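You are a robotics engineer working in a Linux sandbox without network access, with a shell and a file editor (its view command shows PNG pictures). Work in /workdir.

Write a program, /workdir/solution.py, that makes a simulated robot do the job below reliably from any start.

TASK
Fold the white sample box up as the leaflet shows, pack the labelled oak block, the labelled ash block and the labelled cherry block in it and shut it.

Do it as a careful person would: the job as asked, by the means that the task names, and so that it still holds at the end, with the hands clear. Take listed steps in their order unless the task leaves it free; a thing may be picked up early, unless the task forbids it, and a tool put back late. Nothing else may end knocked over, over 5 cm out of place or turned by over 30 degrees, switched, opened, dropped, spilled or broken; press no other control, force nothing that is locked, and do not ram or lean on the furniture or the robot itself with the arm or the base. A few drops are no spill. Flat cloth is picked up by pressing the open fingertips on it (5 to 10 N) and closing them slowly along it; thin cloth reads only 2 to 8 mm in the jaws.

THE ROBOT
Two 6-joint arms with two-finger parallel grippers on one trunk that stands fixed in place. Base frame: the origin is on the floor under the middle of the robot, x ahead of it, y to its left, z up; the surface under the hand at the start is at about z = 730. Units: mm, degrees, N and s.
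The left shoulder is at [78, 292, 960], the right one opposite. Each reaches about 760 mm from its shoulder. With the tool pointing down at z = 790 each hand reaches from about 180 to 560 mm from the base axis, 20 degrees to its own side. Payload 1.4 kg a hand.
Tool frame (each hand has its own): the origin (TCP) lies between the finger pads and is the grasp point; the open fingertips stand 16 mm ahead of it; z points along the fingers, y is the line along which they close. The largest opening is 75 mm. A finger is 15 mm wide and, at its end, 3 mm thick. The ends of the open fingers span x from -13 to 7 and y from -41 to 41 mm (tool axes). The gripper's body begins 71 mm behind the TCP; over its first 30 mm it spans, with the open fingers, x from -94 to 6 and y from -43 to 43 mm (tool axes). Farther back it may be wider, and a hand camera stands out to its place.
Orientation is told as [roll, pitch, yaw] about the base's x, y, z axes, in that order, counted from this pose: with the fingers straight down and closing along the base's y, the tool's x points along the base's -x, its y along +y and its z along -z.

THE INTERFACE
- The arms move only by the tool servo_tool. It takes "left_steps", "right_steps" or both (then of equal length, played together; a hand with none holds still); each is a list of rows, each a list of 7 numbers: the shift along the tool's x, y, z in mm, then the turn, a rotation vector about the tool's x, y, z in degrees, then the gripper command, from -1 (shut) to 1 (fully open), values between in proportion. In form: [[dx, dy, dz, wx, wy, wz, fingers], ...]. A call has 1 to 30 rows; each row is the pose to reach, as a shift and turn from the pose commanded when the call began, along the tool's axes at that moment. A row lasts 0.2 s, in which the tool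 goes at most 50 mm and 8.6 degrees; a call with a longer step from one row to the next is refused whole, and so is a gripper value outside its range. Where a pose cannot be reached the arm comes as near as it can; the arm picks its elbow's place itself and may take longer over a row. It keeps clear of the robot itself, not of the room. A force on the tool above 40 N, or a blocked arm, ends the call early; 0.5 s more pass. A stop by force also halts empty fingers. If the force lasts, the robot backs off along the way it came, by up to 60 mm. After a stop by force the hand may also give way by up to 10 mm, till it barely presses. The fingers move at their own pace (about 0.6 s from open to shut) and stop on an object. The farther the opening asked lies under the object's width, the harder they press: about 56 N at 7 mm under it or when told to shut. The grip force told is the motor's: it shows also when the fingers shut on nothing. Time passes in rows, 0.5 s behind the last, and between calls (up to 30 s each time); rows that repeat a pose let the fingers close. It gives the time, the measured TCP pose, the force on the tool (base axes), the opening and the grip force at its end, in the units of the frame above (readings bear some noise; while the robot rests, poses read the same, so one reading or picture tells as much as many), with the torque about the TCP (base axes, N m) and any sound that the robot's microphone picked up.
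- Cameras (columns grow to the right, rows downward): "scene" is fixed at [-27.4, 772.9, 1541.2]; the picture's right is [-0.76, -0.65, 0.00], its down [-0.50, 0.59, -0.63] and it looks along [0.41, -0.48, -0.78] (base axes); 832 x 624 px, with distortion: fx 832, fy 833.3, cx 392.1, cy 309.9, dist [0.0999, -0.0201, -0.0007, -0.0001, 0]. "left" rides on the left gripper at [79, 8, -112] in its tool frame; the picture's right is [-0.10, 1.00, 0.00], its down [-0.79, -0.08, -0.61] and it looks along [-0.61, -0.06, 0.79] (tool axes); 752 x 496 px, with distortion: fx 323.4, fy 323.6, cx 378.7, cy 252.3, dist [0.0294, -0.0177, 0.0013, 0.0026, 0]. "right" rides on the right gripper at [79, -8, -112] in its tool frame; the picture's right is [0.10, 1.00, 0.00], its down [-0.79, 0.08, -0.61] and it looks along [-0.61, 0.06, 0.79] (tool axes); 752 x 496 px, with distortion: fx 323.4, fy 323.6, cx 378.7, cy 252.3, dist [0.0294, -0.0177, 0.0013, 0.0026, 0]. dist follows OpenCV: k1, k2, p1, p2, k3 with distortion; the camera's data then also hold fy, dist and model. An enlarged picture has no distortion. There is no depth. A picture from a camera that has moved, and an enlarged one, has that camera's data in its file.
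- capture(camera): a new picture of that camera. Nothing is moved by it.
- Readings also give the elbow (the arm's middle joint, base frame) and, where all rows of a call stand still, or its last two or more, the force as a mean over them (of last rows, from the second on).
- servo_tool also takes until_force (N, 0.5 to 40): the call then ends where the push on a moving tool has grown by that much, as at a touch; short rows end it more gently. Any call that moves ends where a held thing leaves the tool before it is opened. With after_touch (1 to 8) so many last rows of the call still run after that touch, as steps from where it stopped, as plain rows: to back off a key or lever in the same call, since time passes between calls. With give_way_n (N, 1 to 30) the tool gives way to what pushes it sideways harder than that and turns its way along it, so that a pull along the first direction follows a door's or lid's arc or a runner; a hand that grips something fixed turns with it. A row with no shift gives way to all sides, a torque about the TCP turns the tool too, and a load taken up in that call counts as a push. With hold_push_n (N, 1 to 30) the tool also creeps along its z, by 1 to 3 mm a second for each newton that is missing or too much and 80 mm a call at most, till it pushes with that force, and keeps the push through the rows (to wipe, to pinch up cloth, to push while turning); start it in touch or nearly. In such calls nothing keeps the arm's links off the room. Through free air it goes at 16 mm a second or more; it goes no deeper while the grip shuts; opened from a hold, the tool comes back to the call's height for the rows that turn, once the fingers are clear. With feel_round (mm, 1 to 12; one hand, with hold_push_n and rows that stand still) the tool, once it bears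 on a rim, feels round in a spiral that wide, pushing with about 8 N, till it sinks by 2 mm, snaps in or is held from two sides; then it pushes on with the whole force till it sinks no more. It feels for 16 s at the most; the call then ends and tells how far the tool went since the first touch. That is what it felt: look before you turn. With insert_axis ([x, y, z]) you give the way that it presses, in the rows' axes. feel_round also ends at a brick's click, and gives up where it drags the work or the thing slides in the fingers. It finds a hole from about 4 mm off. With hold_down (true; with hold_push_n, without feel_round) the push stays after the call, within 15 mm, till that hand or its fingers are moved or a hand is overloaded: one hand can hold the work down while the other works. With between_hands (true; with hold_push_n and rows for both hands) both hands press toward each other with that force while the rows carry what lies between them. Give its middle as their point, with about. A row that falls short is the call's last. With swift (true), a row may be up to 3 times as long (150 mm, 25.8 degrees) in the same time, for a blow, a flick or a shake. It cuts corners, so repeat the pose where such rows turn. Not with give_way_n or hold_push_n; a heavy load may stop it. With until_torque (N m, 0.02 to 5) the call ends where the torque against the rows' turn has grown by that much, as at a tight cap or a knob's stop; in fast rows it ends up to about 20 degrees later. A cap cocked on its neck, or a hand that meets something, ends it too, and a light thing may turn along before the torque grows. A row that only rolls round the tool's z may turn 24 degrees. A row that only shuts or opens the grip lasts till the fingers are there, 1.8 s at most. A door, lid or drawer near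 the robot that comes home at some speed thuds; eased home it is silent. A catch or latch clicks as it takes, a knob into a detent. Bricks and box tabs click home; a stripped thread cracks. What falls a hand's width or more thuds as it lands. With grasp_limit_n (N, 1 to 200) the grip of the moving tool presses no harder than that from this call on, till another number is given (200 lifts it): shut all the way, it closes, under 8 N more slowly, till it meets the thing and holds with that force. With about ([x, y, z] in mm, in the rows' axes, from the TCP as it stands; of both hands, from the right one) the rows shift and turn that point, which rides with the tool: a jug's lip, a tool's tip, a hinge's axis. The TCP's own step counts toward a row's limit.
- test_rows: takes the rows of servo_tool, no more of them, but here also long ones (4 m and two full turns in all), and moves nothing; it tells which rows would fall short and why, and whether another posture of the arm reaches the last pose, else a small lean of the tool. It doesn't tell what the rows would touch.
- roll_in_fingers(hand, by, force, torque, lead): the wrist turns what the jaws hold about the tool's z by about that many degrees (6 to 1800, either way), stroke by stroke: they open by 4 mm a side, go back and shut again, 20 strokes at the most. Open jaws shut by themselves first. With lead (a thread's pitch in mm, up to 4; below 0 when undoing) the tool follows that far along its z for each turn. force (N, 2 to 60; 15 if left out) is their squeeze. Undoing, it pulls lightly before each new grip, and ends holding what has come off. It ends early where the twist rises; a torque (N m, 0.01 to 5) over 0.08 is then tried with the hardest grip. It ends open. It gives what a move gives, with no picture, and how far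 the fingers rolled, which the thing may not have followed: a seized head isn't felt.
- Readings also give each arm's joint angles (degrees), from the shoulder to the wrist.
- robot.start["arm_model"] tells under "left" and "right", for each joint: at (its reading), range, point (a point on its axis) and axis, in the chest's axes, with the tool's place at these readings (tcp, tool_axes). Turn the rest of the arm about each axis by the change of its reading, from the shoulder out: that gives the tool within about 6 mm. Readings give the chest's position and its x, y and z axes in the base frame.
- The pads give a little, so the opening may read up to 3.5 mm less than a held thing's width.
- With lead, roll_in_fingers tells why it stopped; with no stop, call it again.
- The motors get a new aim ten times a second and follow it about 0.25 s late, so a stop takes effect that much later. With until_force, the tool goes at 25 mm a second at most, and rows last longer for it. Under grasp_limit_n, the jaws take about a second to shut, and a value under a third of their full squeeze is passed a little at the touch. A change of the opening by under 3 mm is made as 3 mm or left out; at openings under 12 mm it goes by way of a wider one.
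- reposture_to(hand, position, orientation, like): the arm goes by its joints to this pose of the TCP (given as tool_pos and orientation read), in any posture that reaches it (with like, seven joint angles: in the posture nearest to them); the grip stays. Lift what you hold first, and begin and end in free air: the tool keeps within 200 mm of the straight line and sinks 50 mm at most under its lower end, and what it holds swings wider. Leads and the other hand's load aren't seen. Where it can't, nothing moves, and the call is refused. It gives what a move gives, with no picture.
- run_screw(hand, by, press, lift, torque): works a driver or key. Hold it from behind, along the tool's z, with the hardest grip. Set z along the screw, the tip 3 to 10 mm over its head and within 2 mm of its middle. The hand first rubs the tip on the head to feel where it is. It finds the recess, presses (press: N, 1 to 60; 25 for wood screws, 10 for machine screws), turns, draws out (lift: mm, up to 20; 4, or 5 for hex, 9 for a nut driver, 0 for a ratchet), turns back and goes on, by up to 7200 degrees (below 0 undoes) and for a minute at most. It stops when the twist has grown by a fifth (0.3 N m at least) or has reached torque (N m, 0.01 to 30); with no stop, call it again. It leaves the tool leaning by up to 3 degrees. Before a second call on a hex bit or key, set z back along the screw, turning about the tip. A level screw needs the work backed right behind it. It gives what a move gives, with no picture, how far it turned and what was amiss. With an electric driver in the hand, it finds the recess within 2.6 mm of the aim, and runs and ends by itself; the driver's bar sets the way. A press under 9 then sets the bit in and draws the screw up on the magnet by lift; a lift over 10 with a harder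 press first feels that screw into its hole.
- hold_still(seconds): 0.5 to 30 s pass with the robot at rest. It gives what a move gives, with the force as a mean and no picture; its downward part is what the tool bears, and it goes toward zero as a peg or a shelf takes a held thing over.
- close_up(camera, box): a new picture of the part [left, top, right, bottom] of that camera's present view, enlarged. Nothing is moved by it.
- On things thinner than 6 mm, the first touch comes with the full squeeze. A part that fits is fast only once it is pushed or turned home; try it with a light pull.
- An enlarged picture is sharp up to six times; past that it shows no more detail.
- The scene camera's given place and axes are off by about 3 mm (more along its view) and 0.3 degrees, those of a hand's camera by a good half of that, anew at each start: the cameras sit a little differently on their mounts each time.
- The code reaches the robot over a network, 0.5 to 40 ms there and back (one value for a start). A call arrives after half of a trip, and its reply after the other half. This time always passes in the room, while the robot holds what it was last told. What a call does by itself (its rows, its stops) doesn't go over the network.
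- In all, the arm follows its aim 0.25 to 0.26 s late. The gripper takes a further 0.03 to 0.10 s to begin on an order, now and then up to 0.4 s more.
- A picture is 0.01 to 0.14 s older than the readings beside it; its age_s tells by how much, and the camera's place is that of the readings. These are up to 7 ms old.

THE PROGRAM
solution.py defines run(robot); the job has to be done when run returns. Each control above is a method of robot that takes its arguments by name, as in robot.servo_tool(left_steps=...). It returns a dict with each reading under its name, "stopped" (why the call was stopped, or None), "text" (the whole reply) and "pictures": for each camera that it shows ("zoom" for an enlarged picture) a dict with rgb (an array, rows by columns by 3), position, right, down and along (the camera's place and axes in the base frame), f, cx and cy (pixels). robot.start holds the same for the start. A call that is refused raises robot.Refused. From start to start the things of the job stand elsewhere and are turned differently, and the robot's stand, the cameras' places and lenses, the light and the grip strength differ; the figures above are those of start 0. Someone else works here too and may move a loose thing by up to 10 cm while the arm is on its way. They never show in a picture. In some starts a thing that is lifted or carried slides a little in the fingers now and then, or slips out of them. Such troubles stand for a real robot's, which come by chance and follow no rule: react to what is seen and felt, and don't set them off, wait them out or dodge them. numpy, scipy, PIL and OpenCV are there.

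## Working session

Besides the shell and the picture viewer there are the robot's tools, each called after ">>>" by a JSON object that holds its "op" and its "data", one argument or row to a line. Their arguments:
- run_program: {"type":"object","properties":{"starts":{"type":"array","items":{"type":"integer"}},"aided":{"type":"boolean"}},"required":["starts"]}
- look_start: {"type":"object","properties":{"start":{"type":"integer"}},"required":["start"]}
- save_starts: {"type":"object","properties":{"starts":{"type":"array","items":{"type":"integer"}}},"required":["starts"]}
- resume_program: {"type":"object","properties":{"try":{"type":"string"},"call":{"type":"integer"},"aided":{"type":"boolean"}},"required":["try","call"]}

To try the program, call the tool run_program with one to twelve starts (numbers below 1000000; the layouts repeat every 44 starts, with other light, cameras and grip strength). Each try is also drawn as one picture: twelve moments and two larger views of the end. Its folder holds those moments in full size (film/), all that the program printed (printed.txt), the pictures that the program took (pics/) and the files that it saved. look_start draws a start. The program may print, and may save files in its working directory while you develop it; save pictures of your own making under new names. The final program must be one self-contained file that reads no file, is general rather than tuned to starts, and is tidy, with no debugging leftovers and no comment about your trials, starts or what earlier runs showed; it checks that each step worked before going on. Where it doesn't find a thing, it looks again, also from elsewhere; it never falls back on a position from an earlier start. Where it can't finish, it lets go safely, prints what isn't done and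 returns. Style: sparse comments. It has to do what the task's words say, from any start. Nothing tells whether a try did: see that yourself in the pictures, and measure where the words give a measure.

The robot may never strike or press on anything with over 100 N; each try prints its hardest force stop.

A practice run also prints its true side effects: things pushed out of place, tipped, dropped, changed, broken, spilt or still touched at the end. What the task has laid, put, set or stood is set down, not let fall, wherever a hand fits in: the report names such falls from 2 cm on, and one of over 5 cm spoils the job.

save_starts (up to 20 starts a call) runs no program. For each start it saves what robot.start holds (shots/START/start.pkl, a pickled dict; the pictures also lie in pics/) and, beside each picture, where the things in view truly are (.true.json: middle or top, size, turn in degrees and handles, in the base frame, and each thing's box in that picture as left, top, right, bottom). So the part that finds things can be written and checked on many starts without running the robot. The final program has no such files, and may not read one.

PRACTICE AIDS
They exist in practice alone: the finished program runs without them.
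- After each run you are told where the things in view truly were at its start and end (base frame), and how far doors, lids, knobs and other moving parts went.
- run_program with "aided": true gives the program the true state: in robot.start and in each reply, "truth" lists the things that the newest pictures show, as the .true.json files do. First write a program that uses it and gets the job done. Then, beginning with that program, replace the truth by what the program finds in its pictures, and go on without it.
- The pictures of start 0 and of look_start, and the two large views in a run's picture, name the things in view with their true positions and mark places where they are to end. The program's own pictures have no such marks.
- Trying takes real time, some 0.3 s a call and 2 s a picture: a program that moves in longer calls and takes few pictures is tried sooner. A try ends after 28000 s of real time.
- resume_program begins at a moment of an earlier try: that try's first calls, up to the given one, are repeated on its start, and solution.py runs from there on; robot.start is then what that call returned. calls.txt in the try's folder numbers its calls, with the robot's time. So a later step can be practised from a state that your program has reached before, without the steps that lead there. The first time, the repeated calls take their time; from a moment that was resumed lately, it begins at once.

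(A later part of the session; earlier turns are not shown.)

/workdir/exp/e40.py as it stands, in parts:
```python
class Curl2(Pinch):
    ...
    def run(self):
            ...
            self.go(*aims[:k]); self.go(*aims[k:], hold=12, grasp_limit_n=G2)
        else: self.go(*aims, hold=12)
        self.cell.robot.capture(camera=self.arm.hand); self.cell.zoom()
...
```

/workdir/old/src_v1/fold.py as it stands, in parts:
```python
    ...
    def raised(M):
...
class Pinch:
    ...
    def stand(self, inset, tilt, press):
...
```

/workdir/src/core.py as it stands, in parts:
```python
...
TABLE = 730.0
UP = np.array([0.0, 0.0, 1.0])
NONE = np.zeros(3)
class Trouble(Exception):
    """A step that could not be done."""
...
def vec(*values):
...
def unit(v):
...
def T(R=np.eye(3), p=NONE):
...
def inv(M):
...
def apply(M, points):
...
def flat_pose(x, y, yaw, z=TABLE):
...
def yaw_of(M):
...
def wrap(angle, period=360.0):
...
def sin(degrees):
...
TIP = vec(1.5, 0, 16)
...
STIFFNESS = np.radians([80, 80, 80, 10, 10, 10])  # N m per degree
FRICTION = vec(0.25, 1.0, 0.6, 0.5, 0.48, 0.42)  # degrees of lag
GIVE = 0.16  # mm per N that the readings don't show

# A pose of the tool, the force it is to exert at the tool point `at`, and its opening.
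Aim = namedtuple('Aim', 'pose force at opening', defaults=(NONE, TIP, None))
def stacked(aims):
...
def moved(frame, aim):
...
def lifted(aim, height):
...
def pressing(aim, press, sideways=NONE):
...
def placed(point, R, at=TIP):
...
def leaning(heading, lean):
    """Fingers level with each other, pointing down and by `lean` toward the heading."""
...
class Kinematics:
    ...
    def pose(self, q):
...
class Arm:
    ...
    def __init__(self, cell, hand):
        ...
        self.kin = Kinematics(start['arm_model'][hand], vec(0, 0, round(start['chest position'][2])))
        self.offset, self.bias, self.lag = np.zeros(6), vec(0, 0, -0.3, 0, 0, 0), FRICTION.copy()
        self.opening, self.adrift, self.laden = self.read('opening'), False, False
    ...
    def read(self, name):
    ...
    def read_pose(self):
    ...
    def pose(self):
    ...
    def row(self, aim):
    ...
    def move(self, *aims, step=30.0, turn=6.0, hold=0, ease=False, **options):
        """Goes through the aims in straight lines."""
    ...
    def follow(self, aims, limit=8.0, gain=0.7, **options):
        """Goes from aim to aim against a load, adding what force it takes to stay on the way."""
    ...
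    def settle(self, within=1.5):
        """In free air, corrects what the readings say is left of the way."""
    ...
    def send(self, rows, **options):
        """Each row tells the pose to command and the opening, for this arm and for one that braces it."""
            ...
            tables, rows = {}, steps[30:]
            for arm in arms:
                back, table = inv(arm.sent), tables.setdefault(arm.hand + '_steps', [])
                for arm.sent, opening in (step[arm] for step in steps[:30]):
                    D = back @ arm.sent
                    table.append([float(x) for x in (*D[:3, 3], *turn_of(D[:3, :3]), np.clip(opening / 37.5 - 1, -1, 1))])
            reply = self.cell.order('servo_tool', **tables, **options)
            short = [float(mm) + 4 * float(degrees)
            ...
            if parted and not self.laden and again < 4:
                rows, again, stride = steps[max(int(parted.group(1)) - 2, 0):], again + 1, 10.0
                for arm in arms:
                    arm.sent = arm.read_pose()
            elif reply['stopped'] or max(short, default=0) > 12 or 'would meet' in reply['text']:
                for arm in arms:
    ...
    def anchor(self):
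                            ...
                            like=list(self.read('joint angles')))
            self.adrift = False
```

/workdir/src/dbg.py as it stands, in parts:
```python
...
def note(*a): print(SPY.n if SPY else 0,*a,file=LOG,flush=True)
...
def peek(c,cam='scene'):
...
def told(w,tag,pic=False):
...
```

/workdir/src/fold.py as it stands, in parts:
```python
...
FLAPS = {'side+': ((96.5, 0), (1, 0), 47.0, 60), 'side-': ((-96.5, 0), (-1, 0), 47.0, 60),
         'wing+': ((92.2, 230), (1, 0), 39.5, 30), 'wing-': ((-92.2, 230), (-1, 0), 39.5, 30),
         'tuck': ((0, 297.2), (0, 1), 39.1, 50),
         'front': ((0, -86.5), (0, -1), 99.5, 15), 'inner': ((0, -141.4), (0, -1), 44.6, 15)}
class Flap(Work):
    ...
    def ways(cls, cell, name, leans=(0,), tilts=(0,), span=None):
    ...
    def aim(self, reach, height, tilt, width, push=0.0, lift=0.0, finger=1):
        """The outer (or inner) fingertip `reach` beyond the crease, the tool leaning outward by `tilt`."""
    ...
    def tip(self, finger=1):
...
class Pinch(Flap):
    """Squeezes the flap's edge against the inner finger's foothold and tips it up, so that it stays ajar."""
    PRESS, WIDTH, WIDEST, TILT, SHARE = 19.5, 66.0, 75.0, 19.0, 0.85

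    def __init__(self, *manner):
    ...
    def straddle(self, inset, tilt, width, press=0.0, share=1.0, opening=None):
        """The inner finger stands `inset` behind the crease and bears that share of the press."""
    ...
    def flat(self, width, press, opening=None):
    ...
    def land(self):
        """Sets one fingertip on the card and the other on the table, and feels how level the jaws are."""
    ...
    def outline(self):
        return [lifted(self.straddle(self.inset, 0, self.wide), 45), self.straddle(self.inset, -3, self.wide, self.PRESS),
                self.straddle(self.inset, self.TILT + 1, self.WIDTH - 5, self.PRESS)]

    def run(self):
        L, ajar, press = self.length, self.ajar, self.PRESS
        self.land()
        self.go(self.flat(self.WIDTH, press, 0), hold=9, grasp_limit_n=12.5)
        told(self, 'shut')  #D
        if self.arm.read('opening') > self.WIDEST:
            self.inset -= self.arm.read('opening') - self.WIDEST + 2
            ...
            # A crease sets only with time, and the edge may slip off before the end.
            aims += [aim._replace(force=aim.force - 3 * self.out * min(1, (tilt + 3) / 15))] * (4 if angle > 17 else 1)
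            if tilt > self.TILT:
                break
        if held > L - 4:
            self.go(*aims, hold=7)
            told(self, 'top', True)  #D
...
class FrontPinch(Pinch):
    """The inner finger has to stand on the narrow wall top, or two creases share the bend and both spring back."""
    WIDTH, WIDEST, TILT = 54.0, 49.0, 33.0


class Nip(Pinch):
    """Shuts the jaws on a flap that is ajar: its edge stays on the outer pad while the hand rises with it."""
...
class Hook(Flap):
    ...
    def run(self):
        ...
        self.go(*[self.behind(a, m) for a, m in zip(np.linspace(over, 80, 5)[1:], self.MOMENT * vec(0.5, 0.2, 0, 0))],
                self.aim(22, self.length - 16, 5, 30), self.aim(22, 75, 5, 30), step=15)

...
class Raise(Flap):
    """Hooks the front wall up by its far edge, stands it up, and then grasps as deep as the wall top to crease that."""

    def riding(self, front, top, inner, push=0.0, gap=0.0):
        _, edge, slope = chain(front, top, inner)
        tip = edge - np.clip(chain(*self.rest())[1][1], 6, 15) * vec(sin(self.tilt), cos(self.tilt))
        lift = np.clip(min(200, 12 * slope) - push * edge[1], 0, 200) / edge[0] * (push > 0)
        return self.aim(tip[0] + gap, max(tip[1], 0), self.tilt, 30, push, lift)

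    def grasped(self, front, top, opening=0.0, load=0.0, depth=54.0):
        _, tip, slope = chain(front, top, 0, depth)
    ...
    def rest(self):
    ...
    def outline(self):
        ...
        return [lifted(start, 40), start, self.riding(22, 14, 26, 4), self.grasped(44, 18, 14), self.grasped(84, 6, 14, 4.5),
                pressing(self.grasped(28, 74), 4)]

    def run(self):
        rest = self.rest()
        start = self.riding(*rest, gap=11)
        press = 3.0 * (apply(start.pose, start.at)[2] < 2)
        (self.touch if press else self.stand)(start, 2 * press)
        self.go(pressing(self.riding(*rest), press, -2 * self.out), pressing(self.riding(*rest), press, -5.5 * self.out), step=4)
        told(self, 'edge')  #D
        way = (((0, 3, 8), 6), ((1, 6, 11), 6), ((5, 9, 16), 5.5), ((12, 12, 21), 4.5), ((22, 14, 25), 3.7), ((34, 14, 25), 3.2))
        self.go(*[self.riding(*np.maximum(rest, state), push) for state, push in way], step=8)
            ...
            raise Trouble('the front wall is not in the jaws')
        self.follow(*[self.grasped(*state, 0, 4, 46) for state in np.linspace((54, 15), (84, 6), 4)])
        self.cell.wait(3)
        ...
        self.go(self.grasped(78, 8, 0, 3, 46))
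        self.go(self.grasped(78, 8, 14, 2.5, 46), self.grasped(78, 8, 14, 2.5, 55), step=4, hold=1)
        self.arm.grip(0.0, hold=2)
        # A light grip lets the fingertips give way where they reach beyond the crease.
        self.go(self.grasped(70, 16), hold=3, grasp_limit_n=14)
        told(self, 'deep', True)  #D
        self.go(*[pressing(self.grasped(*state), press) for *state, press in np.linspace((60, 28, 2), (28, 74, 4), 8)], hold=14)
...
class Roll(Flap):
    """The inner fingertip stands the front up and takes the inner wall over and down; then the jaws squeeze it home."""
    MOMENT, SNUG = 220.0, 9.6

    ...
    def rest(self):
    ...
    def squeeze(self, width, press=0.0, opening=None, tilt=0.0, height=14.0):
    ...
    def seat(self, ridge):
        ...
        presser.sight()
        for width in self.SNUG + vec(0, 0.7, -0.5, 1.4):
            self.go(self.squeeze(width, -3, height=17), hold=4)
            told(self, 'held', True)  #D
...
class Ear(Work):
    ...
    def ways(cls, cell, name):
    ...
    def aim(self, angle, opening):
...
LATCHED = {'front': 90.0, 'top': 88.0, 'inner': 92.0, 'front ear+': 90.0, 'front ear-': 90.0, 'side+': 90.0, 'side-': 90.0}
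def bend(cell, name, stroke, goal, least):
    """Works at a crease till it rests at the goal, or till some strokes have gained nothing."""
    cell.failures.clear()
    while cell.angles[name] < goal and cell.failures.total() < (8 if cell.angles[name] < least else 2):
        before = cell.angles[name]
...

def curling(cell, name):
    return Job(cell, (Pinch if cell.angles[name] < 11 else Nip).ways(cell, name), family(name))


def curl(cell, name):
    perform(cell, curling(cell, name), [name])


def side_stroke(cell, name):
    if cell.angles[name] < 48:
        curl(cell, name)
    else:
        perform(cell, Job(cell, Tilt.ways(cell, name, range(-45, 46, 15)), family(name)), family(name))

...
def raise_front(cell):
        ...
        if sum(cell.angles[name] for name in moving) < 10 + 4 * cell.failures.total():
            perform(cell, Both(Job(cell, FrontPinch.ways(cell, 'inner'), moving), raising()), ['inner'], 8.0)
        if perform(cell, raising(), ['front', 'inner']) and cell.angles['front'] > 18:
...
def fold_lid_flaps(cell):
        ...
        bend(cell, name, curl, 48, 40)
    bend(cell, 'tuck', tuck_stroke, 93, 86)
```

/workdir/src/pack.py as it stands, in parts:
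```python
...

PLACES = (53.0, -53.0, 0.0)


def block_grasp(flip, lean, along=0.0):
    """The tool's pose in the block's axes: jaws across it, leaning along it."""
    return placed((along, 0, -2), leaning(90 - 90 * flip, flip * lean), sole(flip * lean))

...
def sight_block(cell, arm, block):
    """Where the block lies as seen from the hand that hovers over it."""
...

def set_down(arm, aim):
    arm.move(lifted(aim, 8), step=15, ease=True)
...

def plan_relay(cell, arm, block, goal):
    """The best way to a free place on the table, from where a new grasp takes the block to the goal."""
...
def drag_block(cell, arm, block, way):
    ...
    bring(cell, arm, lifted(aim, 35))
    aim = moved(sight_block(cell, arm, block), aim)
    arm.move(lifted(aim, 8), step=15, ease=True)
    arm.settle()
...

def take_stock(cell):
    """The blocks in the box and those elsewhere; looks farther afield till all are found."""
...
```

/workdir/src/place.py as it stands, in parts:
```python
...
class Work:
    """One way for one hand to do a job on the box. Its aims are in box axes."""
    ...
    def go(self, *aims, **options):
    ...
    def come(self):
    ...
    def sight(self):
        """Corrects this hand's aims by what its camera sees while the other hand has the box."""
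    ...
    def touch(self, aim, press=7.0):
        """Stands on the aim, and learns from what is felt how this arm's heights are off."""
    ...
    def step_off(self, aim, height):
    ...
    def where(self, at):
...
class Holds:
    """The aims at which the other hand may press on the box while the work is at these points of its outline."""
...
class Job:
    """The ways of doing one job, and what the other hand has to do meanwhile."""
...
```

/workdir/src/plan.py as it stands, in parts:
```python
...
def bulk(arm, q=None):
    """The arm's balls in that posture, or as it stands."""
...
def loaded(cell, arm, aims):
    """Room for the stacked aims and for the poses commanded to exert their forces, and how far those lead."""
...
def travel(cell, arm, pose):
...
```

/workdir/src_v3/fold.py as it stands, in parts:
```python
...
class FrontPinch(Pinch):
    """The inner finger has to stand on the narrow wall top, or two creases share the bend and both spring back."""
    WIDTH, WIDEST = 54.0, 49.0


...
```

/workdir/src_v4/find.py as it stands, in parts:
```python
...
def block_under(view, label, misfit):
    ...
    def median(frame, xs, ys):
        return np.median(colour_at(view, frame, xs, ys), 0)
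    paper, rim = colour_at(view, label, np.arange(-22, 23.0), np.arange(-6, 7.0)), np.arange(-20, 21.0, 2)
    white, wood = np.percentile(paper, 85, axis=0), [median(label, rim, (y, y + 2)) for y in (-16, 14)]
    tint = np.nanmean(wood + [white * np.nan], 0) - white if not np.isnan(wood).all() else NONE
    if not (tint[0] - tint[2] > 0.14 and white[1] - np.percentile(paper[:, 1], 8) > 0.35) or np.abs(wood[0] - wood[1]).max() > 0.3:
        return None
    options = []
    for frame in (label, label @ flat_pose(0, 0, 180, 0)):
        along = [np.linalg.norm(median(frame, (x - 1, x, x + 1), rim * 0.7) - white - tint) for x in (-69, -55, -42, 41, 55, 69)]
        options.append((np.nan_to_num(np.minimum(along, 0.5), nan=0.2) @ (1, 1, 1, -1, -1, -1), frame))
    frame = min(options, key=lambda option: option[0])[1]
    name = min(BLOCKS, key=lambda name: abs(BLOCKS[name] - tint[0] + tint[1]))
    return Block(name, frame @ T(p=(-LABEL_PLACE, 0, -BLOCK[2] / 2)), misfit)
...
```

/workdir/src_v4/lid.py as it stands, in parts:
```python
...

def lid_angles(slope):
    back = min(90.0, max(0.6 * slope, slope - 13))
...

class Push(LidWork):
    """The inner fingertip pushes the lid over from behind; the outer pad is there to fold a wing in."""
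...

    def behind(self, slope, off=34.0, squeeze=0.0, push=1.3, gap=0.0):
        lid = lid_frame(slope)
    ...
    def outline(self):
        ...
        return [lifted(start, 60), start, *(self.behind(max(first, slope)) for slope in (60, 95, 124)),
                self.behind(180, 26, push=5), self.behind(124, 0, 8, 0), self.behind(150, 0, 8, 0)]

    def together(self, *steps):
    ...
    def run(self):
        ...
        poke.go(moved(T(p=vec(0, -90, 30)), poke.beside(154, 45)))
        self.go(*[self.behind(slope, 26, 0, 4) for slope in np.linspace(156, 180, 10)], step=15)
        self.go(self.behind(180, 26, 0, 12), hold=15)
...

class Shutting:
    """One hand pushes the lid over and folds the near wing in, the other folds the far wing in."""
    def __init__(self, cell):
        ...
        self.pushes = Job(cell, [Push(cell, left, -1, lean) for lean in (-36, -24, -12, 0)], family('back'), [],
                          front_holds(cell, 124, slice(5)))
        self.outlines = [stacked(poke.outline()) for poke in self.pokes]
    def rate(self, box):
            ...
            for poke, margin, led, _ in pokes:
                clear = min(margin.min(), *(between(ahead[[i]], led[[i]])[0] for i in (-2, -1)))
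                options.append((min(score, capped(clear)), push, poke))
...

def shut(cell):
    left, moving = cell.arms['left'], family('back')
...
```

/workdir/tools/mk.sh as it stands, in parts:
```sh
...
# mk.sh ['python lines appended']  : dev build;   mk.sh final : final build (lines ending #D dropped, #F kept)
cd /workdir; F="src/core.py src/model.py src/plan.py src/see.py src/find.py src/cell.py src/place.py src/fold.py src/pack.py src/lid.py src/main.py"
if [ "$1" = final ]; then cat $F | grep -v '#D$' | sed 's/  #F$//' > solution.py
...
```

```bash
cd /workdir; cp -r src src_v5 && python3 - <<'EOF'
import re
def sub(path, old, new, count=1):
    s=open(path).read()
    assert s.count(old)>=1, (path, old)
    assert count!=1 or s.count(old)==1, (path, old, s.count(old))
    open(path,'w').write(s.replace(old,new))
# 1 drift
sub('src/core.py','''            for arm in arms:
                arm.adrift |= bool(short or reply['stopped'])
''','''            for arm in arms:
                arm.adrift |= bool(short)
            if reply['stopped']:
                for arm in self.cell.arms.values():
                    arm.sent, arm.adrift = arm.read_pose(), True
''')
sub('src/core.py','''again + 1, 10.0
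                for arm in arms:
                    arm.sent = arm.read_pose()
''','''again + 1, 10.0
''')
sub('src/core.py','''FRICTION = vec(0.25, 1.0, 0.6, 0.5, 0.48, 0.42)  # degrees of lag
''','''FRICTION = vec(0.25, 1.0, 0.6, 0.5, 0.48, 0.42)  # degrees of lag
SAG = vec(0, 0, -0.3, 0, 0, 0)
''')
sub('src/core.py','np.zeros(6), vec(0, 0, -0.3, 0, 0, 0), FRICTION.copy()','np.zeros(6), SAG, FRICTION.copy()')
sub('src/core.py','''            self.adrift = False
''','''            self.adrift, self.bias = False, SAG
''')
# 2 flip
sub('src/find.py','''    options = []
    for frame in (label, label @ flat_pose(0, 0, 180, 0)):
        along = [np.linalg.norm(median(frame, (x - 1, x, x + 1), rim * 0.7) - white - tint) for x in (-69, -55, -42, 41, 55, 69)]
        options.append((np.nan_to_num(np.minimum(along, 0.5), nan=0.2) @ (1, 1, 1, -1, -1, -1), frame))
    frame = min(options, key=lambda option: option[0])[1]
''','''    frame = max((label, label @ flat_pose(0, 0, 180, 0)), key=step)
''')
sub('src/find.py','''        return np.median(colour_at(view, frame, xs, ys), 0)
''','''        return np.median(colour_at(view, frame, xs, ys), 0)

    def step(frame):
        profile = np.array([median(frame, (x,), 0.7 * rim) for x in np.arange(29.0, 54, 2)])
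        return np.nan_to_num(np.linalg.norm(profile[3:] - profile[:-3], axis=1), nan=0.12).max()
''')
EOF
cat tools/env.py; cat > /tmp/bt.py <<'EOF'
exec(open('/workdir/tools/blockset.py').read())
bad=n=0
for run,p,c,view,truth in block_views('085',4):
    if not truth: continue
    mid=np.mean([t['centre'] for t in truth.values()],0)
    for b in find_blocks(view,mid,200,TABLE+30):
        t=min(truth.values(),key=lambda t:np.linalg.norm(b.pose[:2,3]-t['centre'][:2]))
        e=b.pose[:2,3]-t['centre'][:2]; dy=wrap(yaw_of(b.pose)-t['yaw']); n+=1
        if abs(dy)>20: bad+=1; print(run,p,b.name,e,dy)
print(bad,n)
EOF
tools/mk.sh; python3 /tmp/bt.py 2>&1 | tail
```

```text
# offline planning helpers: exec(open('tools/env.py').read()); c=cell_for(layout)
import pickle,os,sys,time
os.chdir('/tmp'); exec(open('/workdir/solution.py').read()); LOG=sys.stdout; LAY=pickle.load(open('/workdir/layouts.pkl','rb'))
def cell_for(i,free=False):
    class R: start=pickle.load(open(f'/workdir/shots/{i}/start.pkl','rb'))
    c=Cell(R()); L=LAY[i]; E=L['edge']; c.box=L['box']; c.table_edge=E[0,3]+(E[1,3]-150)*np.tan(np.radians(yaw_of(E)))
    c.obstacles={} if free else {'leaflet':leaflet_block(L['leaflet']),'board':(L['board'],vec(-70,-125,-12),vec(70,125,30))}
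    return c
0 47
```

```bash
cd /workdir; cat > /tmp/ed.py <<'EOF'
def sub(path, old, new, count=1):
    s=open('/workdir/src/'+path).read()
    assert s.count(old)>=1, (path, old)
    assert count!=1 or s.count(old)==1, (path, old, s.count(old))
    open('/workdir/src/'+path,'w').write(s.replace(old,new))
def between(path, a, b, new):
    s=open('/workdir/src/'+path).read()
    assert s.count(a)==1, (path, a, s.count(a))
    i=s.index(a); j=s.index(b,i) if b else len(s)
    open('/workdir/src/'+path,'w').write(s[:i]+new+s[j:])
EOF
cp /tmp/ed.py tools/ed.py; python3 - <<'EOF'
exec(open('/workdir/tools/ed.py').read())
sub('fold.py',"    PRESS, WIDTH, WIDEST, TILT, SHARE = 19.5, 66.0, 75.0, 19.0, 0.85\n","    PRESS, WIDTH, WIDEST, SHARE = 19.5, 66.0, 75.0, 0.85\n")
sub('fold.py',"self.straddle(self.inset, self.TILT + 1, self.WIDTH - 5, self.PRESS)]\n",'''self.straddle(self.inset, self.tilt + 1, self.WIDTH - 5, self.PRESS)]

    def firmest(self):
        """The hardest press that the arm has room for here."""
        for press in np.arange(26, self.PRESS, -1.5):
            aims = stacked([self.straddle(self.inset, tilt, self.WIDTH, press) for tilt in (-3, self.tilt)])
            margin, led, lead = loaded(self.cell, self.arm, moved(self.frame(), aims))
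            if min(*margin, *(110 - lead), *(between(led, bulk(self.cell.other(self.arm))) - 8)) > 0:
                return press
        return self.PRESS
''')
sub('fold.py','''        L, ajar, press = self.length, self.ajar, self.PRESS
        self.land()
        self.go(self.flat(self.WIDTH, press, 0), hold=9, grasp_limit_n=12.5)
        told(self, 'shut')  #D
''','''        L, ajar, press = self.length, self.ajar, self.firmest()
        # Too light a grip loses the edge, too hard a one pulls the inner finger off its foothold.
        grip = ((12.5, 16, 10) if ajar < 6.5 else (7, 10, 5))[self.cell.failures.total() % 3]
        self.land()
        self.go(self.flat(self.WIDTH, press, 0), hold=9, grasp_limit_n=grip)
        note('   pinch', press, grip)  #D
        told(self, 'shut')  #D
''')
sub('fold.py',"* (4 if angle > 17 else 1)\n            if tilt > self.TILT:","* (2 if angle > 17 else 1)\n            if tilt > self.tilt:")
sub('fold.py',"self.go(*aims, hold=7)","self.go(*aims, hold=12)")
sub('fold.py',"    WIDTH, WIDEST, TILT = 54.0, 49.0, 33.0\n","    WIDTH, WIDEST = 54.0, 49.0\n")
sub('fold.py',"FrontPinch.ways(cell, 'inner')","FrontPinch.ways(cell, 'inner', tilts=(33,))")
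between('fold.py',"def curling(cell, name):","def curl(cell, name):",'''def curling(cell, name):
    """A flap has to be well ajar before it can be nipped."""
    height = FLAPS[name][2] * sin(cell.angles[name])
    pinches = Pinch.ways(cell, name, tilts=(32, 19)) if height < 16 else []
    nips = Nip.ways(cell, name) if height > 6 else []
    for work in pinches:
        work.cost += (32 - work.tilt) / 2.6 + 3 * max(0, height - 7.5)
    for work in nips:
        work.cost += 5 * max(0, 9.5 - height)
    return Job(cell, pinches + nips, family(name))


''')
sub('fold.py',"(8 if cell.angles[name] < least else 2)","(14 if cell.angles[name] < least else 2)")
# Raise
sub('fold.py',"    def riding(self, front, top, inner, push=0.0, gap=0.0):","    def riding(self, front, top, inner, push=0.0, width=30.0, gap=0.0):")
sub('fold.py',"max(tip[1], 0), self.tilt, 30, push, lift)","max(tip[1], 0), self.tilt, width, push, lift)")
between('fold.py',"        way = (((0, 3, 8), 6),","        self.follow(*[self.grasped(*state, 0, 4, 46)",'''        way = [(np.maximum(rest, step[:3]), *step[3:]) for step in self.WAY if sum(step[:3]) > rest.sum() - 8]
        self.go(*[self.riding(*state, push, width) for state, push, width in way or [(rest, 3.7, 14)]], step=8)
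        told(self, 'up', True)  #D
        self.clasp()
        self.go(self.grasped(48, 28, 0, 3, 9), step=8, hold=2)
        told(self, 'lifted', True)  #D
        self.go(*[self.grasped(front, top, 14, load, depth)
                  for front, top, load, depth in ((48, 28, 3, 9), (46, 24, 3.5, 25), (44, 18, 4, 48))], step=8, ease=True)
        self.clasp()
''')
sub('fold.py','''    """Hooks the front wall up by its far edge, stands it up, and then grasps as deep as the wall top to crease that."""
''','''    """Hooks the front wall up by its far edge, stands it up, and then grasps as deep as the wall top to crease that."""
    # The three creases' angles, the push and the jaws' opening while the edge rides on the outer pad.
    WAY = (0, 3, 8, 6, 30), (1, 6, 11, 6, 30), (5, 9, 16, 5.5, 30), (12, 12, 21, 4.5, 22), (22, 14, 25, 3.7, 14)
''')
sub('fold.py','''                pressing(self.grasped(28, 74), 4)]
''','''                pressing(self.grasped(28, 74), 4)]

    def clasp(self):
        self.arm.grip(0.0, hold=2, grasp_limit_n=50)
        told(self, 'grasp', True)  #D
        if self.arm.read('opening') < 1.2:
            raise Trouble('the front wall is not in the jaws')
''')
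sub('fold.py',"load=0.0, depth=54.0):","load=0.0, depth=56.5):")
sub('fold.py',"self.grasped(78, 8, 14, 2.5, 55)","self.grasped(78, 8, 14, 2.5, 57.5)")
sub('fold.py',"hold=3, grasp_limit_n=14)\n        told(self, 'deep'","hold=3, grasp_limit_n=17)\n        told(self, 'deep'")
# seat
sub('fold.py',"MOMENT, SNUG = 220.0, 9.6","MOMENT, SNUG = 220.0, 9.0")
sub('fold.py',"self.SNUG + vec(0, 0.7, -0.5, 1.4):\n            self.go(self.squeeze(width, -3, height=17), hold=4)","self.SNUG + vec(0, -0.4, 0.4, -0.8):\n            self.go(self.squeeze(width), hold=4)")
# Hook
sub('fold.py',"self.aim(22, self.length - 16, 5, 30), self.aim(22, 75, 5, 30), step=15)","self.aim(16, self.length - 16, 5, 46), self.aim(16, 75, 5, 46), step=15)")
sub('fold.py',"bend(cell, 'tuck', tuck_stroke, 93, 86)","bend(cell, 'tuck', tuck_stroke, 95, 86)")
# pack
between('pack.py',"def set_down(arm, aim):","def plan_relay(",'''class Hand(Work):
    """Handles a block; its aims are in base axes."""

    def frame(self):
        return T(p=UP * self.arm.floor)

    def holding(self):
        return abs(self.arm.read('opening') - BLOCK[1]) < 5

    def set_down(self, aim):
        self.stand(aim, 4)
        self.arm.laden, loose = False, aim._replace(opening=self.arm.read('opening') + 8)
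        self.go(aim)
        self.go(loose, hold=2)
        self.go(lifted(loose, 75), step=12)


def pack_block(cell, arm, block, way, grasp):
    hand, pick = Hand(cell, arm), Aim(way[0] @ grasp, opening=66.0)
    bring(cell, arm, lifted(pick, 60), *[Aim(pose @ grasp, opening=66.0) for pose in way])
    pick = moved(sight_block(cell, arm, block), pick)
    hand.go(lifted(pick, 22), ease=True)
    arm.settle()
    hand.touch(lifted(pick, -GRASP_HEIGHT), 6)
    hand.go(pick, step=3, hold=1)
    arm.grip(0.0, hold=2, grasp_limit_n=40)
    note('   held', arm.read('opening'), arm.read('grasp_force'))  #D
    if not hand.holding():
        raise Trouble('the block is not in the jaws')
    pick, arm.laden = pick._replace(opening=0.0), True
    *over, put = [Aim(pose @ grasp, opening=0.0) for pose in way[1:]]
    try:
        hand.go(lifted(pick, 20), *over, ease=True)
        arm.settle()
        peek(cell, arm.hand)  #D
        if not hand.holding():
            raise Trouble('the block has slipped out')
        hand.set_down(put)
    except Trouble:
        if arm.laden and hand.holding():
            hand.go(Aim(raised(arm.pose(), 85)), over[0])
            hand.set_down(pick)
        raise


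''')
sub('pack.py',"PLACES = (53.0, -53.0, 0.0)\n","PLACES = (53.0, -53.0, 0.0)\nGRASP_HEIGHT = 4.5\n")
sub('pack.py',"placed((along, 0, -2), leaning","placed((along, 0, GRASP_HEIGHT - BLOCK[2] / 2), leaning")
EOF
grep -n "Hook" -A32 src/fold.py | sed -n 1,34p; cat tools/fakepack.py | head -40; cat tools/fakes.sh
```

```text
150:class Hook(Flap):
151-    """Lays a flap that stands half upright almost flat on its panel, so that it springs back upright."""
152-    MOMENT, OVER = 200.0, 172.0  # N mm that a crease takes; degrees
153-
154-    def behind(self, angle, moment=0.0):
155-        r = self.length - 16
156-        return self.aim(r * cos(angle) + 1.5 * sin(angle), 1.5 + r * sin(angle) - 1.5 * cos(angle), 5, 30,
157-                        moment / r * sin(angle), moment / r * cos(angle))
158-
159-    def strain(self, spots):
160-        return self.off_line(spots) / 25
161-
162-    def edge(self, gap):
163-        angle = self.cell.angles[self.name]
164-        return self.aim(self.length * cos(angle) + 18 * sin(self.tilt) + gap, self.length * sin(angle) - 18, self.tilt, 60)
165-
166-    def outline(self):
167-        return [lifted(self.edge(12), 45), self.edge(12), self.behind(90, 200), self.behind(160, 300)]
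168-
169-    def run(self):
170-        ajar, over = self.cell.angles[self.name], self.OVER
171-        self.stand(self.edge(12), 0)
172-        self.go(self.edge(0), *[self.behind(angle, self.MOMENT * np.clip((angle - ajar) / (ajar + 15), 0, 1))
173-                                for angle in np.linspace(max(70, ajar + 10), over - 15, 6)], self.behind(over, 1.4 * self.MOMENT))
174-        self.cell.wait(5)
175-        told(self, 'over', True)  #D
176-        self.go(*[self.behind(a, m) for a, m in zip(np.linspace(over, 80, 5)[1:], self.MOMENT * vec(0.5, 0.2, 0, 0))],
177-                self.aim(16, self.length - 16, 5, 46), self.aim(16, 75, 5, 46), step=15)
178-
179-
180-class Tilt(Wall):
181-    """Bends a side that stands half upright inward, as far as its ears allow."""
182-    OVER = 144.0
--
# dry run of the packing and shutting alone, from a box at a typical place
import sys; src=open('/workdir/tools/fake.py').read()
src=src.replace("G['STEPS'][0]=('find',survey)","""G['STEPS'][0]=('find',survey); del G['STEPS'][1:6]
    def ready(c): c.angles.update({**G['LATCHED'],'back ear+':85.,'back ear-':85.,'wing+':60.,'wing-':60.,'tuck':99.}); c.locked.update(G['LATCHED'])
    G['STEPS'].insert(1,('ready',ready))""")
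exec(src)
#!/bin/bash
# offline dry run of the given layouts on two CPUs
cd /workdir; export OMP_NUM_THREADS=1 OPENBLAS_NUM_THREADS=1; L=("$@"); A=(); B=(); for i in "${!L[@]}"; do (( i % 2 )) && B+=(${L[$i]}) || A+=(${L[$i]}); done
python3 tools/fake.py ${A[@]} > /tmp/fa.txt 2>&1 & python3 tools/fake.py ${B[@]} > /tmp/fb.txt 2>&1; wait
cat /tmp/fa.txt /tmp/fb.txt | sed 's/The box is folded.*/OK/; s/Not done: \([a-z]* [a-z]* [a-z]*\).*(/\1 (/' | sort -n | tr '\n' ';'
```

```bash
cd /workdir; python3 - <<'EOF'
exec(open('/workdir/tools/ed.py').read())
between('pack.py',"    aim = moved(sight_block(cell, arm, block), aim)\n    arm.move(lifted(aim, 8), step=15","def take_stock(",'''    hand, aim = Hand(cell, arm), moved(sight_block(cell, arm, block), aim)
    hand.touch(aim, 5)
    end = moved(T(p=way), aim)
    hand.go(pressing(end, 5, 2.5 * unit(way)), step=10, hold=1)
    hand.step_off(end, 35)


''')
between('lid.py',"class Push(LidWork):","    def behind(self, slope, off=34.0",'''def tuck_props():
    """Shut jaws that keep the tuck bent in, for the lid at ENTERING."""
    turns = [(90 + swing, lean) for swing in (-30, 0, 30) for lean in (40, 55)]
    turns += [(swing - 90, lean) for swing in (-30, 0, 30) for lean in (-25, -40)]
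    aims = [Aim(placed(apply(lid_frame(ENTERING), (u, 158, 16)), leaning(*turn)), NONE, TIP, 0.0) for u in (15, 45) for turn in turns]
    return Holds(aims, 1.0, slice(-1, None), card_points(LATCHED, ['front', 'side+', 'side-']))


class Push(LidWork):
    """The inner fingertip pushes the lid over from behind; the outer pad is there to fold a wing in."""
    WIDTH, TILT = 74.0, 22.0

    def __init__(self, cell, arm, side, lean):
        super().__init__(cell, arm, side, lean)
        self.side, self.lean, self.poke = side, lean, None

''')
sub('lid.py',"def lid_angles(slope):","""SHUT = {'back': 90.0, 'lid': 90.0, 'wing+': 88.0, 'wing-': 88.0, 'tuck': 92.0, 'back ear+': 90.0, 'back ear-': 90.0}
ENTERING = 164.0  # the lid's slope at which the tuck comes to the front wall


def lid_angles(slope):""")
sub('lid.py','''                self.behind(180, 26, push=5), self.behind(124, 0, 8, 0), self.behind(150, 0, 8, 0)]
''','''                self.behind(124, 0, 8, 0), self.behind(150, 0, 8, 0), self.behind(180, 26, push=5)]

    def perform(self, hold, prop):
        super().perform(hold)
        self.press_home(154, prop)
''')
between('lid.py',"        self.go(*[self.behind(slope, 26, 0, 4) for slope in np.linspace(156, 180, 10)], step=15)","class Shutting:",'''
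    def lag(self, aim):
        return self.where(aim.at)[2] - apply(aim.pose, aim.at)[2]

    def press_home(self, start, prop):
        """The other hand guides the tuck past the front wall."""
        def propping(slope, gap):
            return moved(T(p=(0, -gap, 0)) @ lid_frame(slope) @ inv(lid_frame(ENTERING)), prop._replace(force=NONE))
        cell, guide = self.cell, Work(self.cell, self.cell.other(self.arm))
        cell.angles.update(SHUT, **lid_angles(start))
        guide.arm.opening = prop.opening
        travel(cell, guide.arm, guide.frame() @ propping(start, 32).pose)
        guide.arm.settle()
        guide.go(propping(start, 10), propping(start, 0), step=4, hold=1)
        told(self, 'propped', 'scene')  #D
        self.arm.send([{**self.row(self.behind(slope, 26, 0, 4)), **guide.row(propping(slope, 0))}
                       for slope in np.linspace(start, max(start, 171), 14)])
        told(self, 'entered', 'scene')  #D
        guide.go(propping(171, 30), step=10)
        for slope, push in ((174, 6), (177, 8), (180, 10), (181, 13)):
            aim = self.behind(slope, 26, 0, push)
            self.go(aim, step=3, hold=3)
            note('   lag %.1f' % self.lag(aim))  #D
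            if self.lag(aim) > 11:
                break
        cell.wait(4)
        told(self, 'pressed', 'scene')  #D
        self.go(*[lifted(self.behind(slope, 26), height) for height in (4, 20, 70)], step=5)
        cell.angles.update(lid_angles(179))


class Press(Push):
    """For a lid that has stuck with its wings inside."""

    def outline(self):
        start = self.behind(min(lid_slope(self.cell), 172), 26, push=0)
        return [lifted(start, 40), self.behind(180, 26, push=8)]

    def perform(self, prop):
        start = min(lid_slope(self.cell), 172)
        self.come()
        self.stand(self.behind(start, 26, push=0), 0)
        self.press_home(start, prop)


''')
sub('lid.py',"front_holds(cell, 124, slice(5)))","front_holds(cell, 124, slice(5)), tuck_props())")
sub('lid.py',"between(ahead[[i]], led[[i]])[0] for i in (-2, -1)))","between(ahead[[i - 1]], led[[i]])[0] for i in (-2, -1)))")
between('lid.py',"def shut(cell):",None,'''def check_lid(cell):
    """The flaps of a lid that stays down are out of sight."""
    cell.locked.update(SHUT)
    check(cell, 'back', 'lid')
    if lid_slope(cell) < 145:
        cell.locked -= set(SHUT)
        check(cell, 'back', 'lid', 'wing+', 'wing-')


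def shut(cell):
    left, moving = cell.arms['left'], family('back')
    cell.failures.clear()
    for _ in range(8):
        if lid_slope(cell) < 20:
            lifting = Job(cell, [Lift(cell, left, side, splay) for side in (1, -1) for splay in (8, 16, 24)], moving,
                          [lid_angles(slope) for slope in (45, 90)], front_holds(cell, 90))
            perform(cell, lifting, ['back', 'lid'], 2.0)
        elif lid_slope(cell) < 145:
            perform(cell, Shutting(cell), ['back', 'lid'], 2.0)
        else:
            presses = [Press(cell, left, side, lean) for side in (-1, 1) for lean in (-36, -24, -12, 0)]
            perform(cell, Job(cell, presses, moving, [], tuck_props()), ['back', 'lid'], -99.0)
        if lid_slope(cell) > 177:
            cell.wait(8)
            check(cell, 'back', 'lid')
            if lid_slope(cell) > 177 and not blocks_in_sight(cell):
                return
        cell.failures[cell.chosen] += 1
    raise Trouble('the lid stays ajar')
''')
EOF
sed -n '/^class Push/,$p' src/lid.py
```

```text
class Push(LidWork):
    """The inner fingertip pushes the lid over from behind; the outer pad is there to fold a wing in."""
    WIDTH, TILT = 74.0, 22.0

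    def __init__(self, cell, arm, side, lean):
        super().__init__(cell, arm, side, lean)
        self.side, self.lean, self.poke = side, lean, None

    def behind(self, slope, off=34.0, squeeze=0.0, push=1.3, gap=0.0):
        lid = lid_frame(slope)
        along, inward = lid[:3, 1], lid[:3, 2]
        lean = np.interp(slope, (40, 110), (-24, self.lean))
        R = rv(along * self.side * np.interp(slope, (70, 120), (0, -self.TILT))) @ rv((lean, 0, 0)) @ leaning(90, 0)
        at = vec(7, -self.side * np.sign(R[0, 1]) * self.WIDTH / 2, 16)
        corner = apply(lid, (self.side * (14 + off), 163.5, 0))
        depth = np.interp(slope, (20, 120), (40, 52))
        tip = corner + depth * (R[:, 2] if slope < 90 + lean else -along) + vec(0, gap, 0)
        return Aim(placed(tip, R, at), push * inward - vec(self.side * squeeze, 0, 0), at, self.WIDTH)

    def first_slope(self):
        return float(np.clip(lid_slope(self.cell) - 10, 18, 100))

    def outline(self):
        first = self.first_slope()
        start = self.behind(first, gap=22, push=0)
        return [lifted(start, 60), start, *(self.behind(max(first, slope)) for slope in (60, 95, 124)),
                self.behind(124, 0, 8, 0), self.behind(150, 0, 8, 0), self.behind(180, 26, push=5)]

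    def perform(self, hold, prop):
        super().perform(hold)
        self.press_home(154, prop)

    def together(self, *steps):
        """Both hands go through (slope, this hand's distance, the other's distance, squeeze) in step."""
        self.arm.send([{**self.row(self.behind(slope, own, squeeze)), **self.poke.row(self.poke.beside(slope, other, squeeze))}
                       for slope, own, other, squeeze in steps])

    def run(self):
        cell, poke, first = self.cell, self.poke, self.first_slope()
        self.go(self.behind(first, gap=22, push=0), step=12)
        self.go(*[self.behind(slope, push=min(1.3, slope / 40)) for slope in np.arange(124, first, -4.8)[::-1]], step=25)
        told(self, '124', 'scene')  #D
        self.free_front()
        cell.angles.update(lid_angles(124))
        poke.arm.opening = poke.WIDTH
        travel(cell, poke.arm, cell.box @ poke.outline()[0].pose)
        poke.arm.settle()
        poke.go(poke.beside(124, 30), step=8)
        self.together(*[(124, max(0, 34 - 5 * i), max(0, 30 - 4.4 * i), np.clip(1.3 * (i - 2), 0, 8)) for i in range(1, 13)])
        told(self, 'squeezed', 'scene')  #D
        self.together(*[(slope, 0, 0, 8) for slope in range(126, 155, 2)])
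        told(self, '154', 'scene')  #D
        self.together(*[(154, off, off, squeeze) for off, squeeze in ((0, 6), (2, 4), (5, 2), (10, 0), (16, 0), (22, 0), (26, 0))])
        told(self, 'loose', 'scene')  #D
        poke.go(moved(T(p=vec(0, -90, 30)), poke.beside(154, 45)))

    def lag(self, aim):
        return self.where(aim.at)[2] - apply(aim.pose, aim.at)[2]

    def press_home(self, start, prop):
        """The other hand guides the tuck past the front wall."""
        def propping(slope, gap):
            return moved(T(p=(0, -gap, 0)) @ lid_frame(slope) @ inv(lid_frame(ENTERING)), prop._replace(force=NONE))
        cell, guide = self.cell, Work(self.cell, self.cell.other(self.arm))
        cell.angles.update(SHUT, **lid_angles(start))
        guide.arm.opening = prop.opening
        travel(cell, guide.arm, guide.frame() @ propping(start, 32).pose)
        guide.arm.settle()
        guide.go(propping(start, 10), propping(start, 0), step=4, hold=1)
        told(self, 'propped', 'scene')  #D
        self.arm.send([{**self.row(self.behind(slope, 26, 0, 4)), **guide.row(propping(slope, 0))}
                       for slope in np.linspace(start, max(start, 171), 14)])
        told(self, 'entered', 'scene')  #D
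        guide.go(propping(171, 30), step=10)
        for slope, push in ((174, 6), (177, 8), (180, 10), (181, 13)):
            aim = self.behind(slope, 26, 0, push)
            self.go(aim, step=3, hold=3)
            note('   lag %.1f' % self.lag(aim))  #D
            if self.lag(aim) > 11:
                break
        cell.wait(4)
        told(self, 'pressed', 'scene')  #D
        self.go(*[lifted(self.behind(slope, 26), height) for height in (4, 20, 70)], step=5)
        cell.angles.update(lid_angles(179))


class Press(Push):
    """For a lid that has stuck with its wings inside."""

    def outline(self):
        start = self.behind(min(lid_slope(self.cell), 172), 26, push=0)
        return [lifted(start, 40), self.behind(180, 26, push=8)]

    def perform(self, prop):
        start = min(lid_slope(self.cell), 172)
        self.come()
        self.stand(self.behind(start, 26, push=0), 0)
        self.press_home(start, prop)


class Shutting:
    """One hand pushes the lid over and folds the near wing in, the other folds the far wing in."""

    def __init__(self, cell):
        left, right = cell.arms.values()
        self.cell, self.pokes = cell, [Poke(cell, right, 1, lean) for lean in (30, 45, 58, 70)]
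        self.pushes = Job(cell, [Push(cell, left, -1, lean) for lean in (-36, -24, -12, 0)], family('back'), [],
                          front_holds(cell, 124, slice(5)), tuck_props())
        self.outlines = [stacked(poke.outline()) for poke in self.pokes]

    def rate(self, box):
        options = []
        pokes = [(poke, *loaded(self.cell, poke.arm, moved(box, outline))) for poke, outline in zip(self.pokes, self.outlines)]
        for score, push, _, ahead in self.pushes.rate_works(box):
            for poke, margin, led, _ in pokes:
                clear = min(margin.min(), *(between(ahead[[i - 1]], led[[i]])[0] for i in (-2, -1)))
                options.append((min(score, capped(clear)), push, poke))
        score, push, poke = max(options, key=lambda option: option[0])
        push.poke = poke
        choice = Choice(score, push, ()) if score < -10 else self.pushes.rate(box, only=push)
        return choice._replace(score=min(score, choice.score))


def blocks_in_sight(cell):
    return scout(cell, cell.arms['right'], cell.box[:3, 3] + 20 * UP, radius=90)


def check_lid(cell):
    """The flaps of a lid that stays down are out of sight."""
    cell.locked.update(SHUT)
    check(cell, 'back', 'lid')
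    if lid_slope(cell) < 145:
        cell.locked -= set(SHUT)
        check(cell, 'back', 'lid', 'wing+', 'wing-')


def shut(cell):
    left, moving = cell.arms['left'], family('back')
    cell.failures.clear()
    for _ in range(8):
        if lid_slope(cell) < 20:
            lifting = Job(cell, [Lift(cell, left, side, splay) for side in (1, -1) for splay in (8, 16, 24)], moving,
                          [lid_angles(slope) for slope in (45, 90)], front_holds(cell, 90))
            perform(cell, lifting, ['back', 'lid'], 2.0)
        elif lid_slope(cell) < 145:
            perform(cell, Shutting(cell), ['back', 'lid'], 2.0)
        else:
            presses = [Press(cell, left, side, lean) for side in (-1, 1) for lean in (-36, -24, -12, 0)]
            perform(cell, Job(cell, presses, moving, [], tuck_props()), ['back', 'lid'], -99.0)
        if lid_slope(cell) > 177:
            cell.wait(8)
            check(cell, 'back', 'lid')
            if lid_slope(cell) > 177 and not blocks_in_sight(cell):
                return
        cell.failures[cell.chosen] += 1
    raise Trouble('the lid stays ajar')
```

```bash
cd /workdir; python3 - <<'EOF'
exec(open('/workdir/tools/ed.py').read())
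between('lid.py',"def check_lid(cell):","def shut(cell):","")
sub('lid.py',"SHUT = {'back': 90.0, 'lid': 90.0, 'wing+'","TUCKED = {'wing+'")
sub('lid.py',"        cell.angles.update(SHUT, **lid_angles(start))\n","        cell.angles.update(TUCKED, **lid_angles(start))\n        cell.locked.update(TUCKED)\n")
sub('lid.py','''    for _ in range(8):
        if lid_slope(cell) < 20:
''','''    for _ in range(8):
        if lid_slope(cell) < 145 and 'tuck' in cell.locked:
            cell.locked -= set(TUCKED)
            check(cell, 'wing+', 'wing-', 'tuck')
        if lid_slope(cell) < 20:
''')
EOF
tools/mk.sh; time python3 tools/fakepack.py 0 7 19 2>&1 | tail; sed -n '/== shutting/,$p' /tmp/fake/0/log.txt | cut -c1-220 | head -40
```

```text
0 The box is folded, packed and shut.
7 The box is folded, packed and shut.
19 The box is folded, packed and shut.
59 == shutting the lid t128 cpu4 wall4
59 -- ck
59 -- ck
59 DO Lift  left [1.0, 8.0] score 9 hold [ 55.  -83.2] [ 0.7 -0.  -0.7] -5.0 at [360. 150. -18.]
67    wing g 2.4 0.1 
68    up g 2.4 0.1 
74 -- ck
74 DO Push  left [-1.0, -24.0] score 21 hold [ 55.  -83.2] [ 0.  0. -1.] -5.0 hold [ 45.  -69.4] [-0.3  0.6 -0.8] -1.0 at [360. 150. -18.]
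82    124 g 74.0 0.1 
88    squeezed g 74.0 0.1 
89    154 g 74.0 0.1 
90    loose g 74.0 0.1 
93    propped g 74.0 0.1 
94    entered g 74.0 0.1 
96    lag -0.0
97    lag -0.0
98    lag -0.0
99    lag -0.0
100    pressed g 74.0 0.1 
108 END t245 cpu6 wall6 mem247
real	0m19.410s
user	0m17.071s
sys	0m1.181s
```

```bash
cd /workdir; cat tools/fake.py | cut -c1-240
```

```text
# dry run of solution.py (dev build) with an ideal robot and ideal sight: python3 tools/fake.py layouts...   -> /tmp/fake/N/log.txt
import sys,pickle,numpy as np,time,os
src=open('/workdir/solution.py').read(); LAY=pickle.load(open('/workdir/layouts.pkl','rb'))
def one(i):
    os.makedirs(f'/tmp/fake/{i}',exist_ok=True); os.chdir(f'/tmp/fake/{i}'); G={}; exec(src,G); L=LAY[i]; g=type('g',(),G)
    st=pickle.load(open(f'/workdir/shots/{i}/start.pkl','rb')); blocks=dict(L['blocks'])
    class R:
        Refused=RuntimeError
        def __init__(s): s.start=st; s.r={k:v for k,v in st.items() if k not in('pictures','arm_model')}; s.r["stopped"]=None; s.r["text"]=""
        def servo_tool(s,**kw):
            for h,a in G['SPY'].cell.arms.items():
                rows=kw.get(h+'_steps')
                if rows:
                    s.r[h+'_joint angles']=list(np.insert(a.q,2,0)); o=(rows[-1][6]+1)*37.5; s.r[h+'_opening']=o if o>1.5 else s.thick; n=len(rows)
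            s.r["time"]+=0.5+0.2*n
            return dict(s.r)
        thick=2.4
        def __getattr__(s,n): return lambda **kw: {**s.r,'pictures':{}}
    def survey(c):
        E=L['edge']; c.box=L['box']; c.table_edge=E[0,3]+(E[1,3]-150)*np.tan(np.radians(g.yaw_of(E)))
        c.obstacles={'leaflet':g.leaflet_block(L['leaflet']),'board':(L['board'],g.vec(-70,-125,-12),g.vec(70,125,30))}; g.note('edge',round(c.table_edge),'leaflet',L['leaflet'][:2,3])
    def check(c,*w):
        shown={n for x in w for n in g.family(x)}
        for a in c.arms.values(): g.go_look(c,a,c.card(above=-9)[:-1:6],focus=c.card(shown or g.PANELS,-9)[:-1:3])
    def scout(c,a,spot,earlier=(),radius=130):
        ring=np.arange(0,360,20); g.go_look(c,a,spot+radius*np.c_[g.cos(ring),g.sin(ring),0*ring],earlier,(280,420),(0,28))
        return [g.Block(n,p,1) for n,p in blocks.items() if g.lid_slope(c)<170 and np.linalg.norm((p[:3,3]-spot)[:2])<radius+60]
    pb,db=G['pack_block'],G['drag_block']
    def pack_block(c,a,b,way,grasp): R.thick=41; pb(c,a,b,way,grasp); R.thick=2.4; blocks[b.name]=way[-1]
    def drag_block(c,a,b,o):
        db(c,a,b,o); d=g.apply(a.goal(),g.TIP)-b.pose[:3,3]; d[2]=0; blocks[b.name]=g.T(p=d)@b.pose; g.note('dragged',d,a.goal()[:3,2])
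    G.update(check=check,glance=lambda c,a:0,peek=lambda *a:0,scout=scout,sight_block=lambda *a:np.eye(4),pack_block=pack_block,drag_block=drag_block); G['STEPS'][0]=('find',survey)
    def wrap(cls,f):
        r=G[cls].run
        def run(w):
            R.thick=(48 if getattr(w,'name','')=='inner' else 64) if cls=='Pinch' else 8 if cls=='Roll' else 2.4; r(w); R.thick=2.4; f(w,w.cell.angles)
        G[cls].run=run
    def roll(w,A): A.update(G['LATCHED']); w.cell.heard='click, click'
    wrap('Raise',lambda w,A:A.update(front=20.,top=14.,inner=8.)); wrap('Roll',roll); wrap('Pinch',lambda w,A:A.update({w.name:6. if A[w.name]<3 else 14.})); wrap('Hook',lambda w,A:A.update({w.name:99. if w.name=='tuck' else 82.}))
    wrap('Tilt',lambda w,A:A.update({w.name:82.})); wrap('Nip',lambda w,A:A.update({w.name:60.})); wrap('Ear',lambda w,A:A.update({w.name:.62*(w.over-12)})); wrap('Lift',lambda w,A:A.update(back=25.,lid=11.)); wrap('Push',lambda w,A:A.updat
    print(i,end=' '); G['run'](R()); sys.stdout.flush()
for i in sys.argv[1:]: one(int(i))
```

```bash
cd /workdir; time tools/fakes.sh 3 5 7 8 9 14 16 19 23 30 35 41; echo; grep -h "pinch" /tmp/fake/{3,5,7,8,9,14}/log.txt | awk '{print $3}' | sort | uniq -c; grep -h "DO Pinch" /tmp/fake/{3,5,7,8,9,14}/log.txt | cut -c1-100 | head -24
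```

```text
Still running in the background as job /tmp/bash_jobs.1000/65d8852ba9d9 (pid 16083).
```

```bash
cd /workdir; cat /tmp/fa.txt /tmp/fb.txt; for i in 3 5 7 8 9 14 16 19 23 30 35 41; do echo $i $(find /tmp/fake/$i/log.txt -mmin -12 | xargs -r grep -h "==\|END" | sed 's/.*cpu/cpu/; s/wall.*//' | tr '\n' ' '); done
```

```text
3 The box is folded, packed and shut.
7 The box is folded, packed and shut.
9 The box is folded, packed and shut.
16 The box is folded, packed and shut.
5 The box is folded, packed and shut.
8 The box is folded, packed and shut.
14 The box is folded, packed and shut.
19 The box is folded, packed and shut.
30 The box is folded, packed and shut.
41 The box is folded, packed and shut.
3 cpu0 cpu0 cpu5 cpu15 cpu29 cpu52 cpu56 cpu64 cpu66
5 cpu0 cpu0 cpu4 cpu6 cpu8 cpu47 cpu52 cpu61 cpu63
7 cpu66 cpu66 cpu71 cpu77 cpu99 cpu131 cpu135 cpu140 cpu142
8 cpu64 cpu64 cpu68 cpu76 cpu83 cpu99 cpu103 cpu108 cpu110
9 cpu142 cpu142 cpu145 cpu158 cpu160 cpu362 cpu367 cpu370 cpu371
14 cpu110 cpu110 cpu116 cpu134 cpu149 cpu209 cpu214 cpu220 cpu222
16 cpu371 cpu371 cpu375 cpu383 cpu386 cpu427 cpu433 cpu438 cpu440
19 cpu222 cpu222 cpu226 cpu247 cpu248 cpu283 cpu289 cpu292 cpu294
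23 cpu440 cpu440 cpu445 cpu456 cpu458
30 cpu294 cpu294 cpu298 cpu321 cpu344 cpu380 cpu385 cpu389 cpu391
35
41 cpu391 cpu391 cpu395 cpu403 cpu405 cpu447 cpu452 cpu461 cpu463
```

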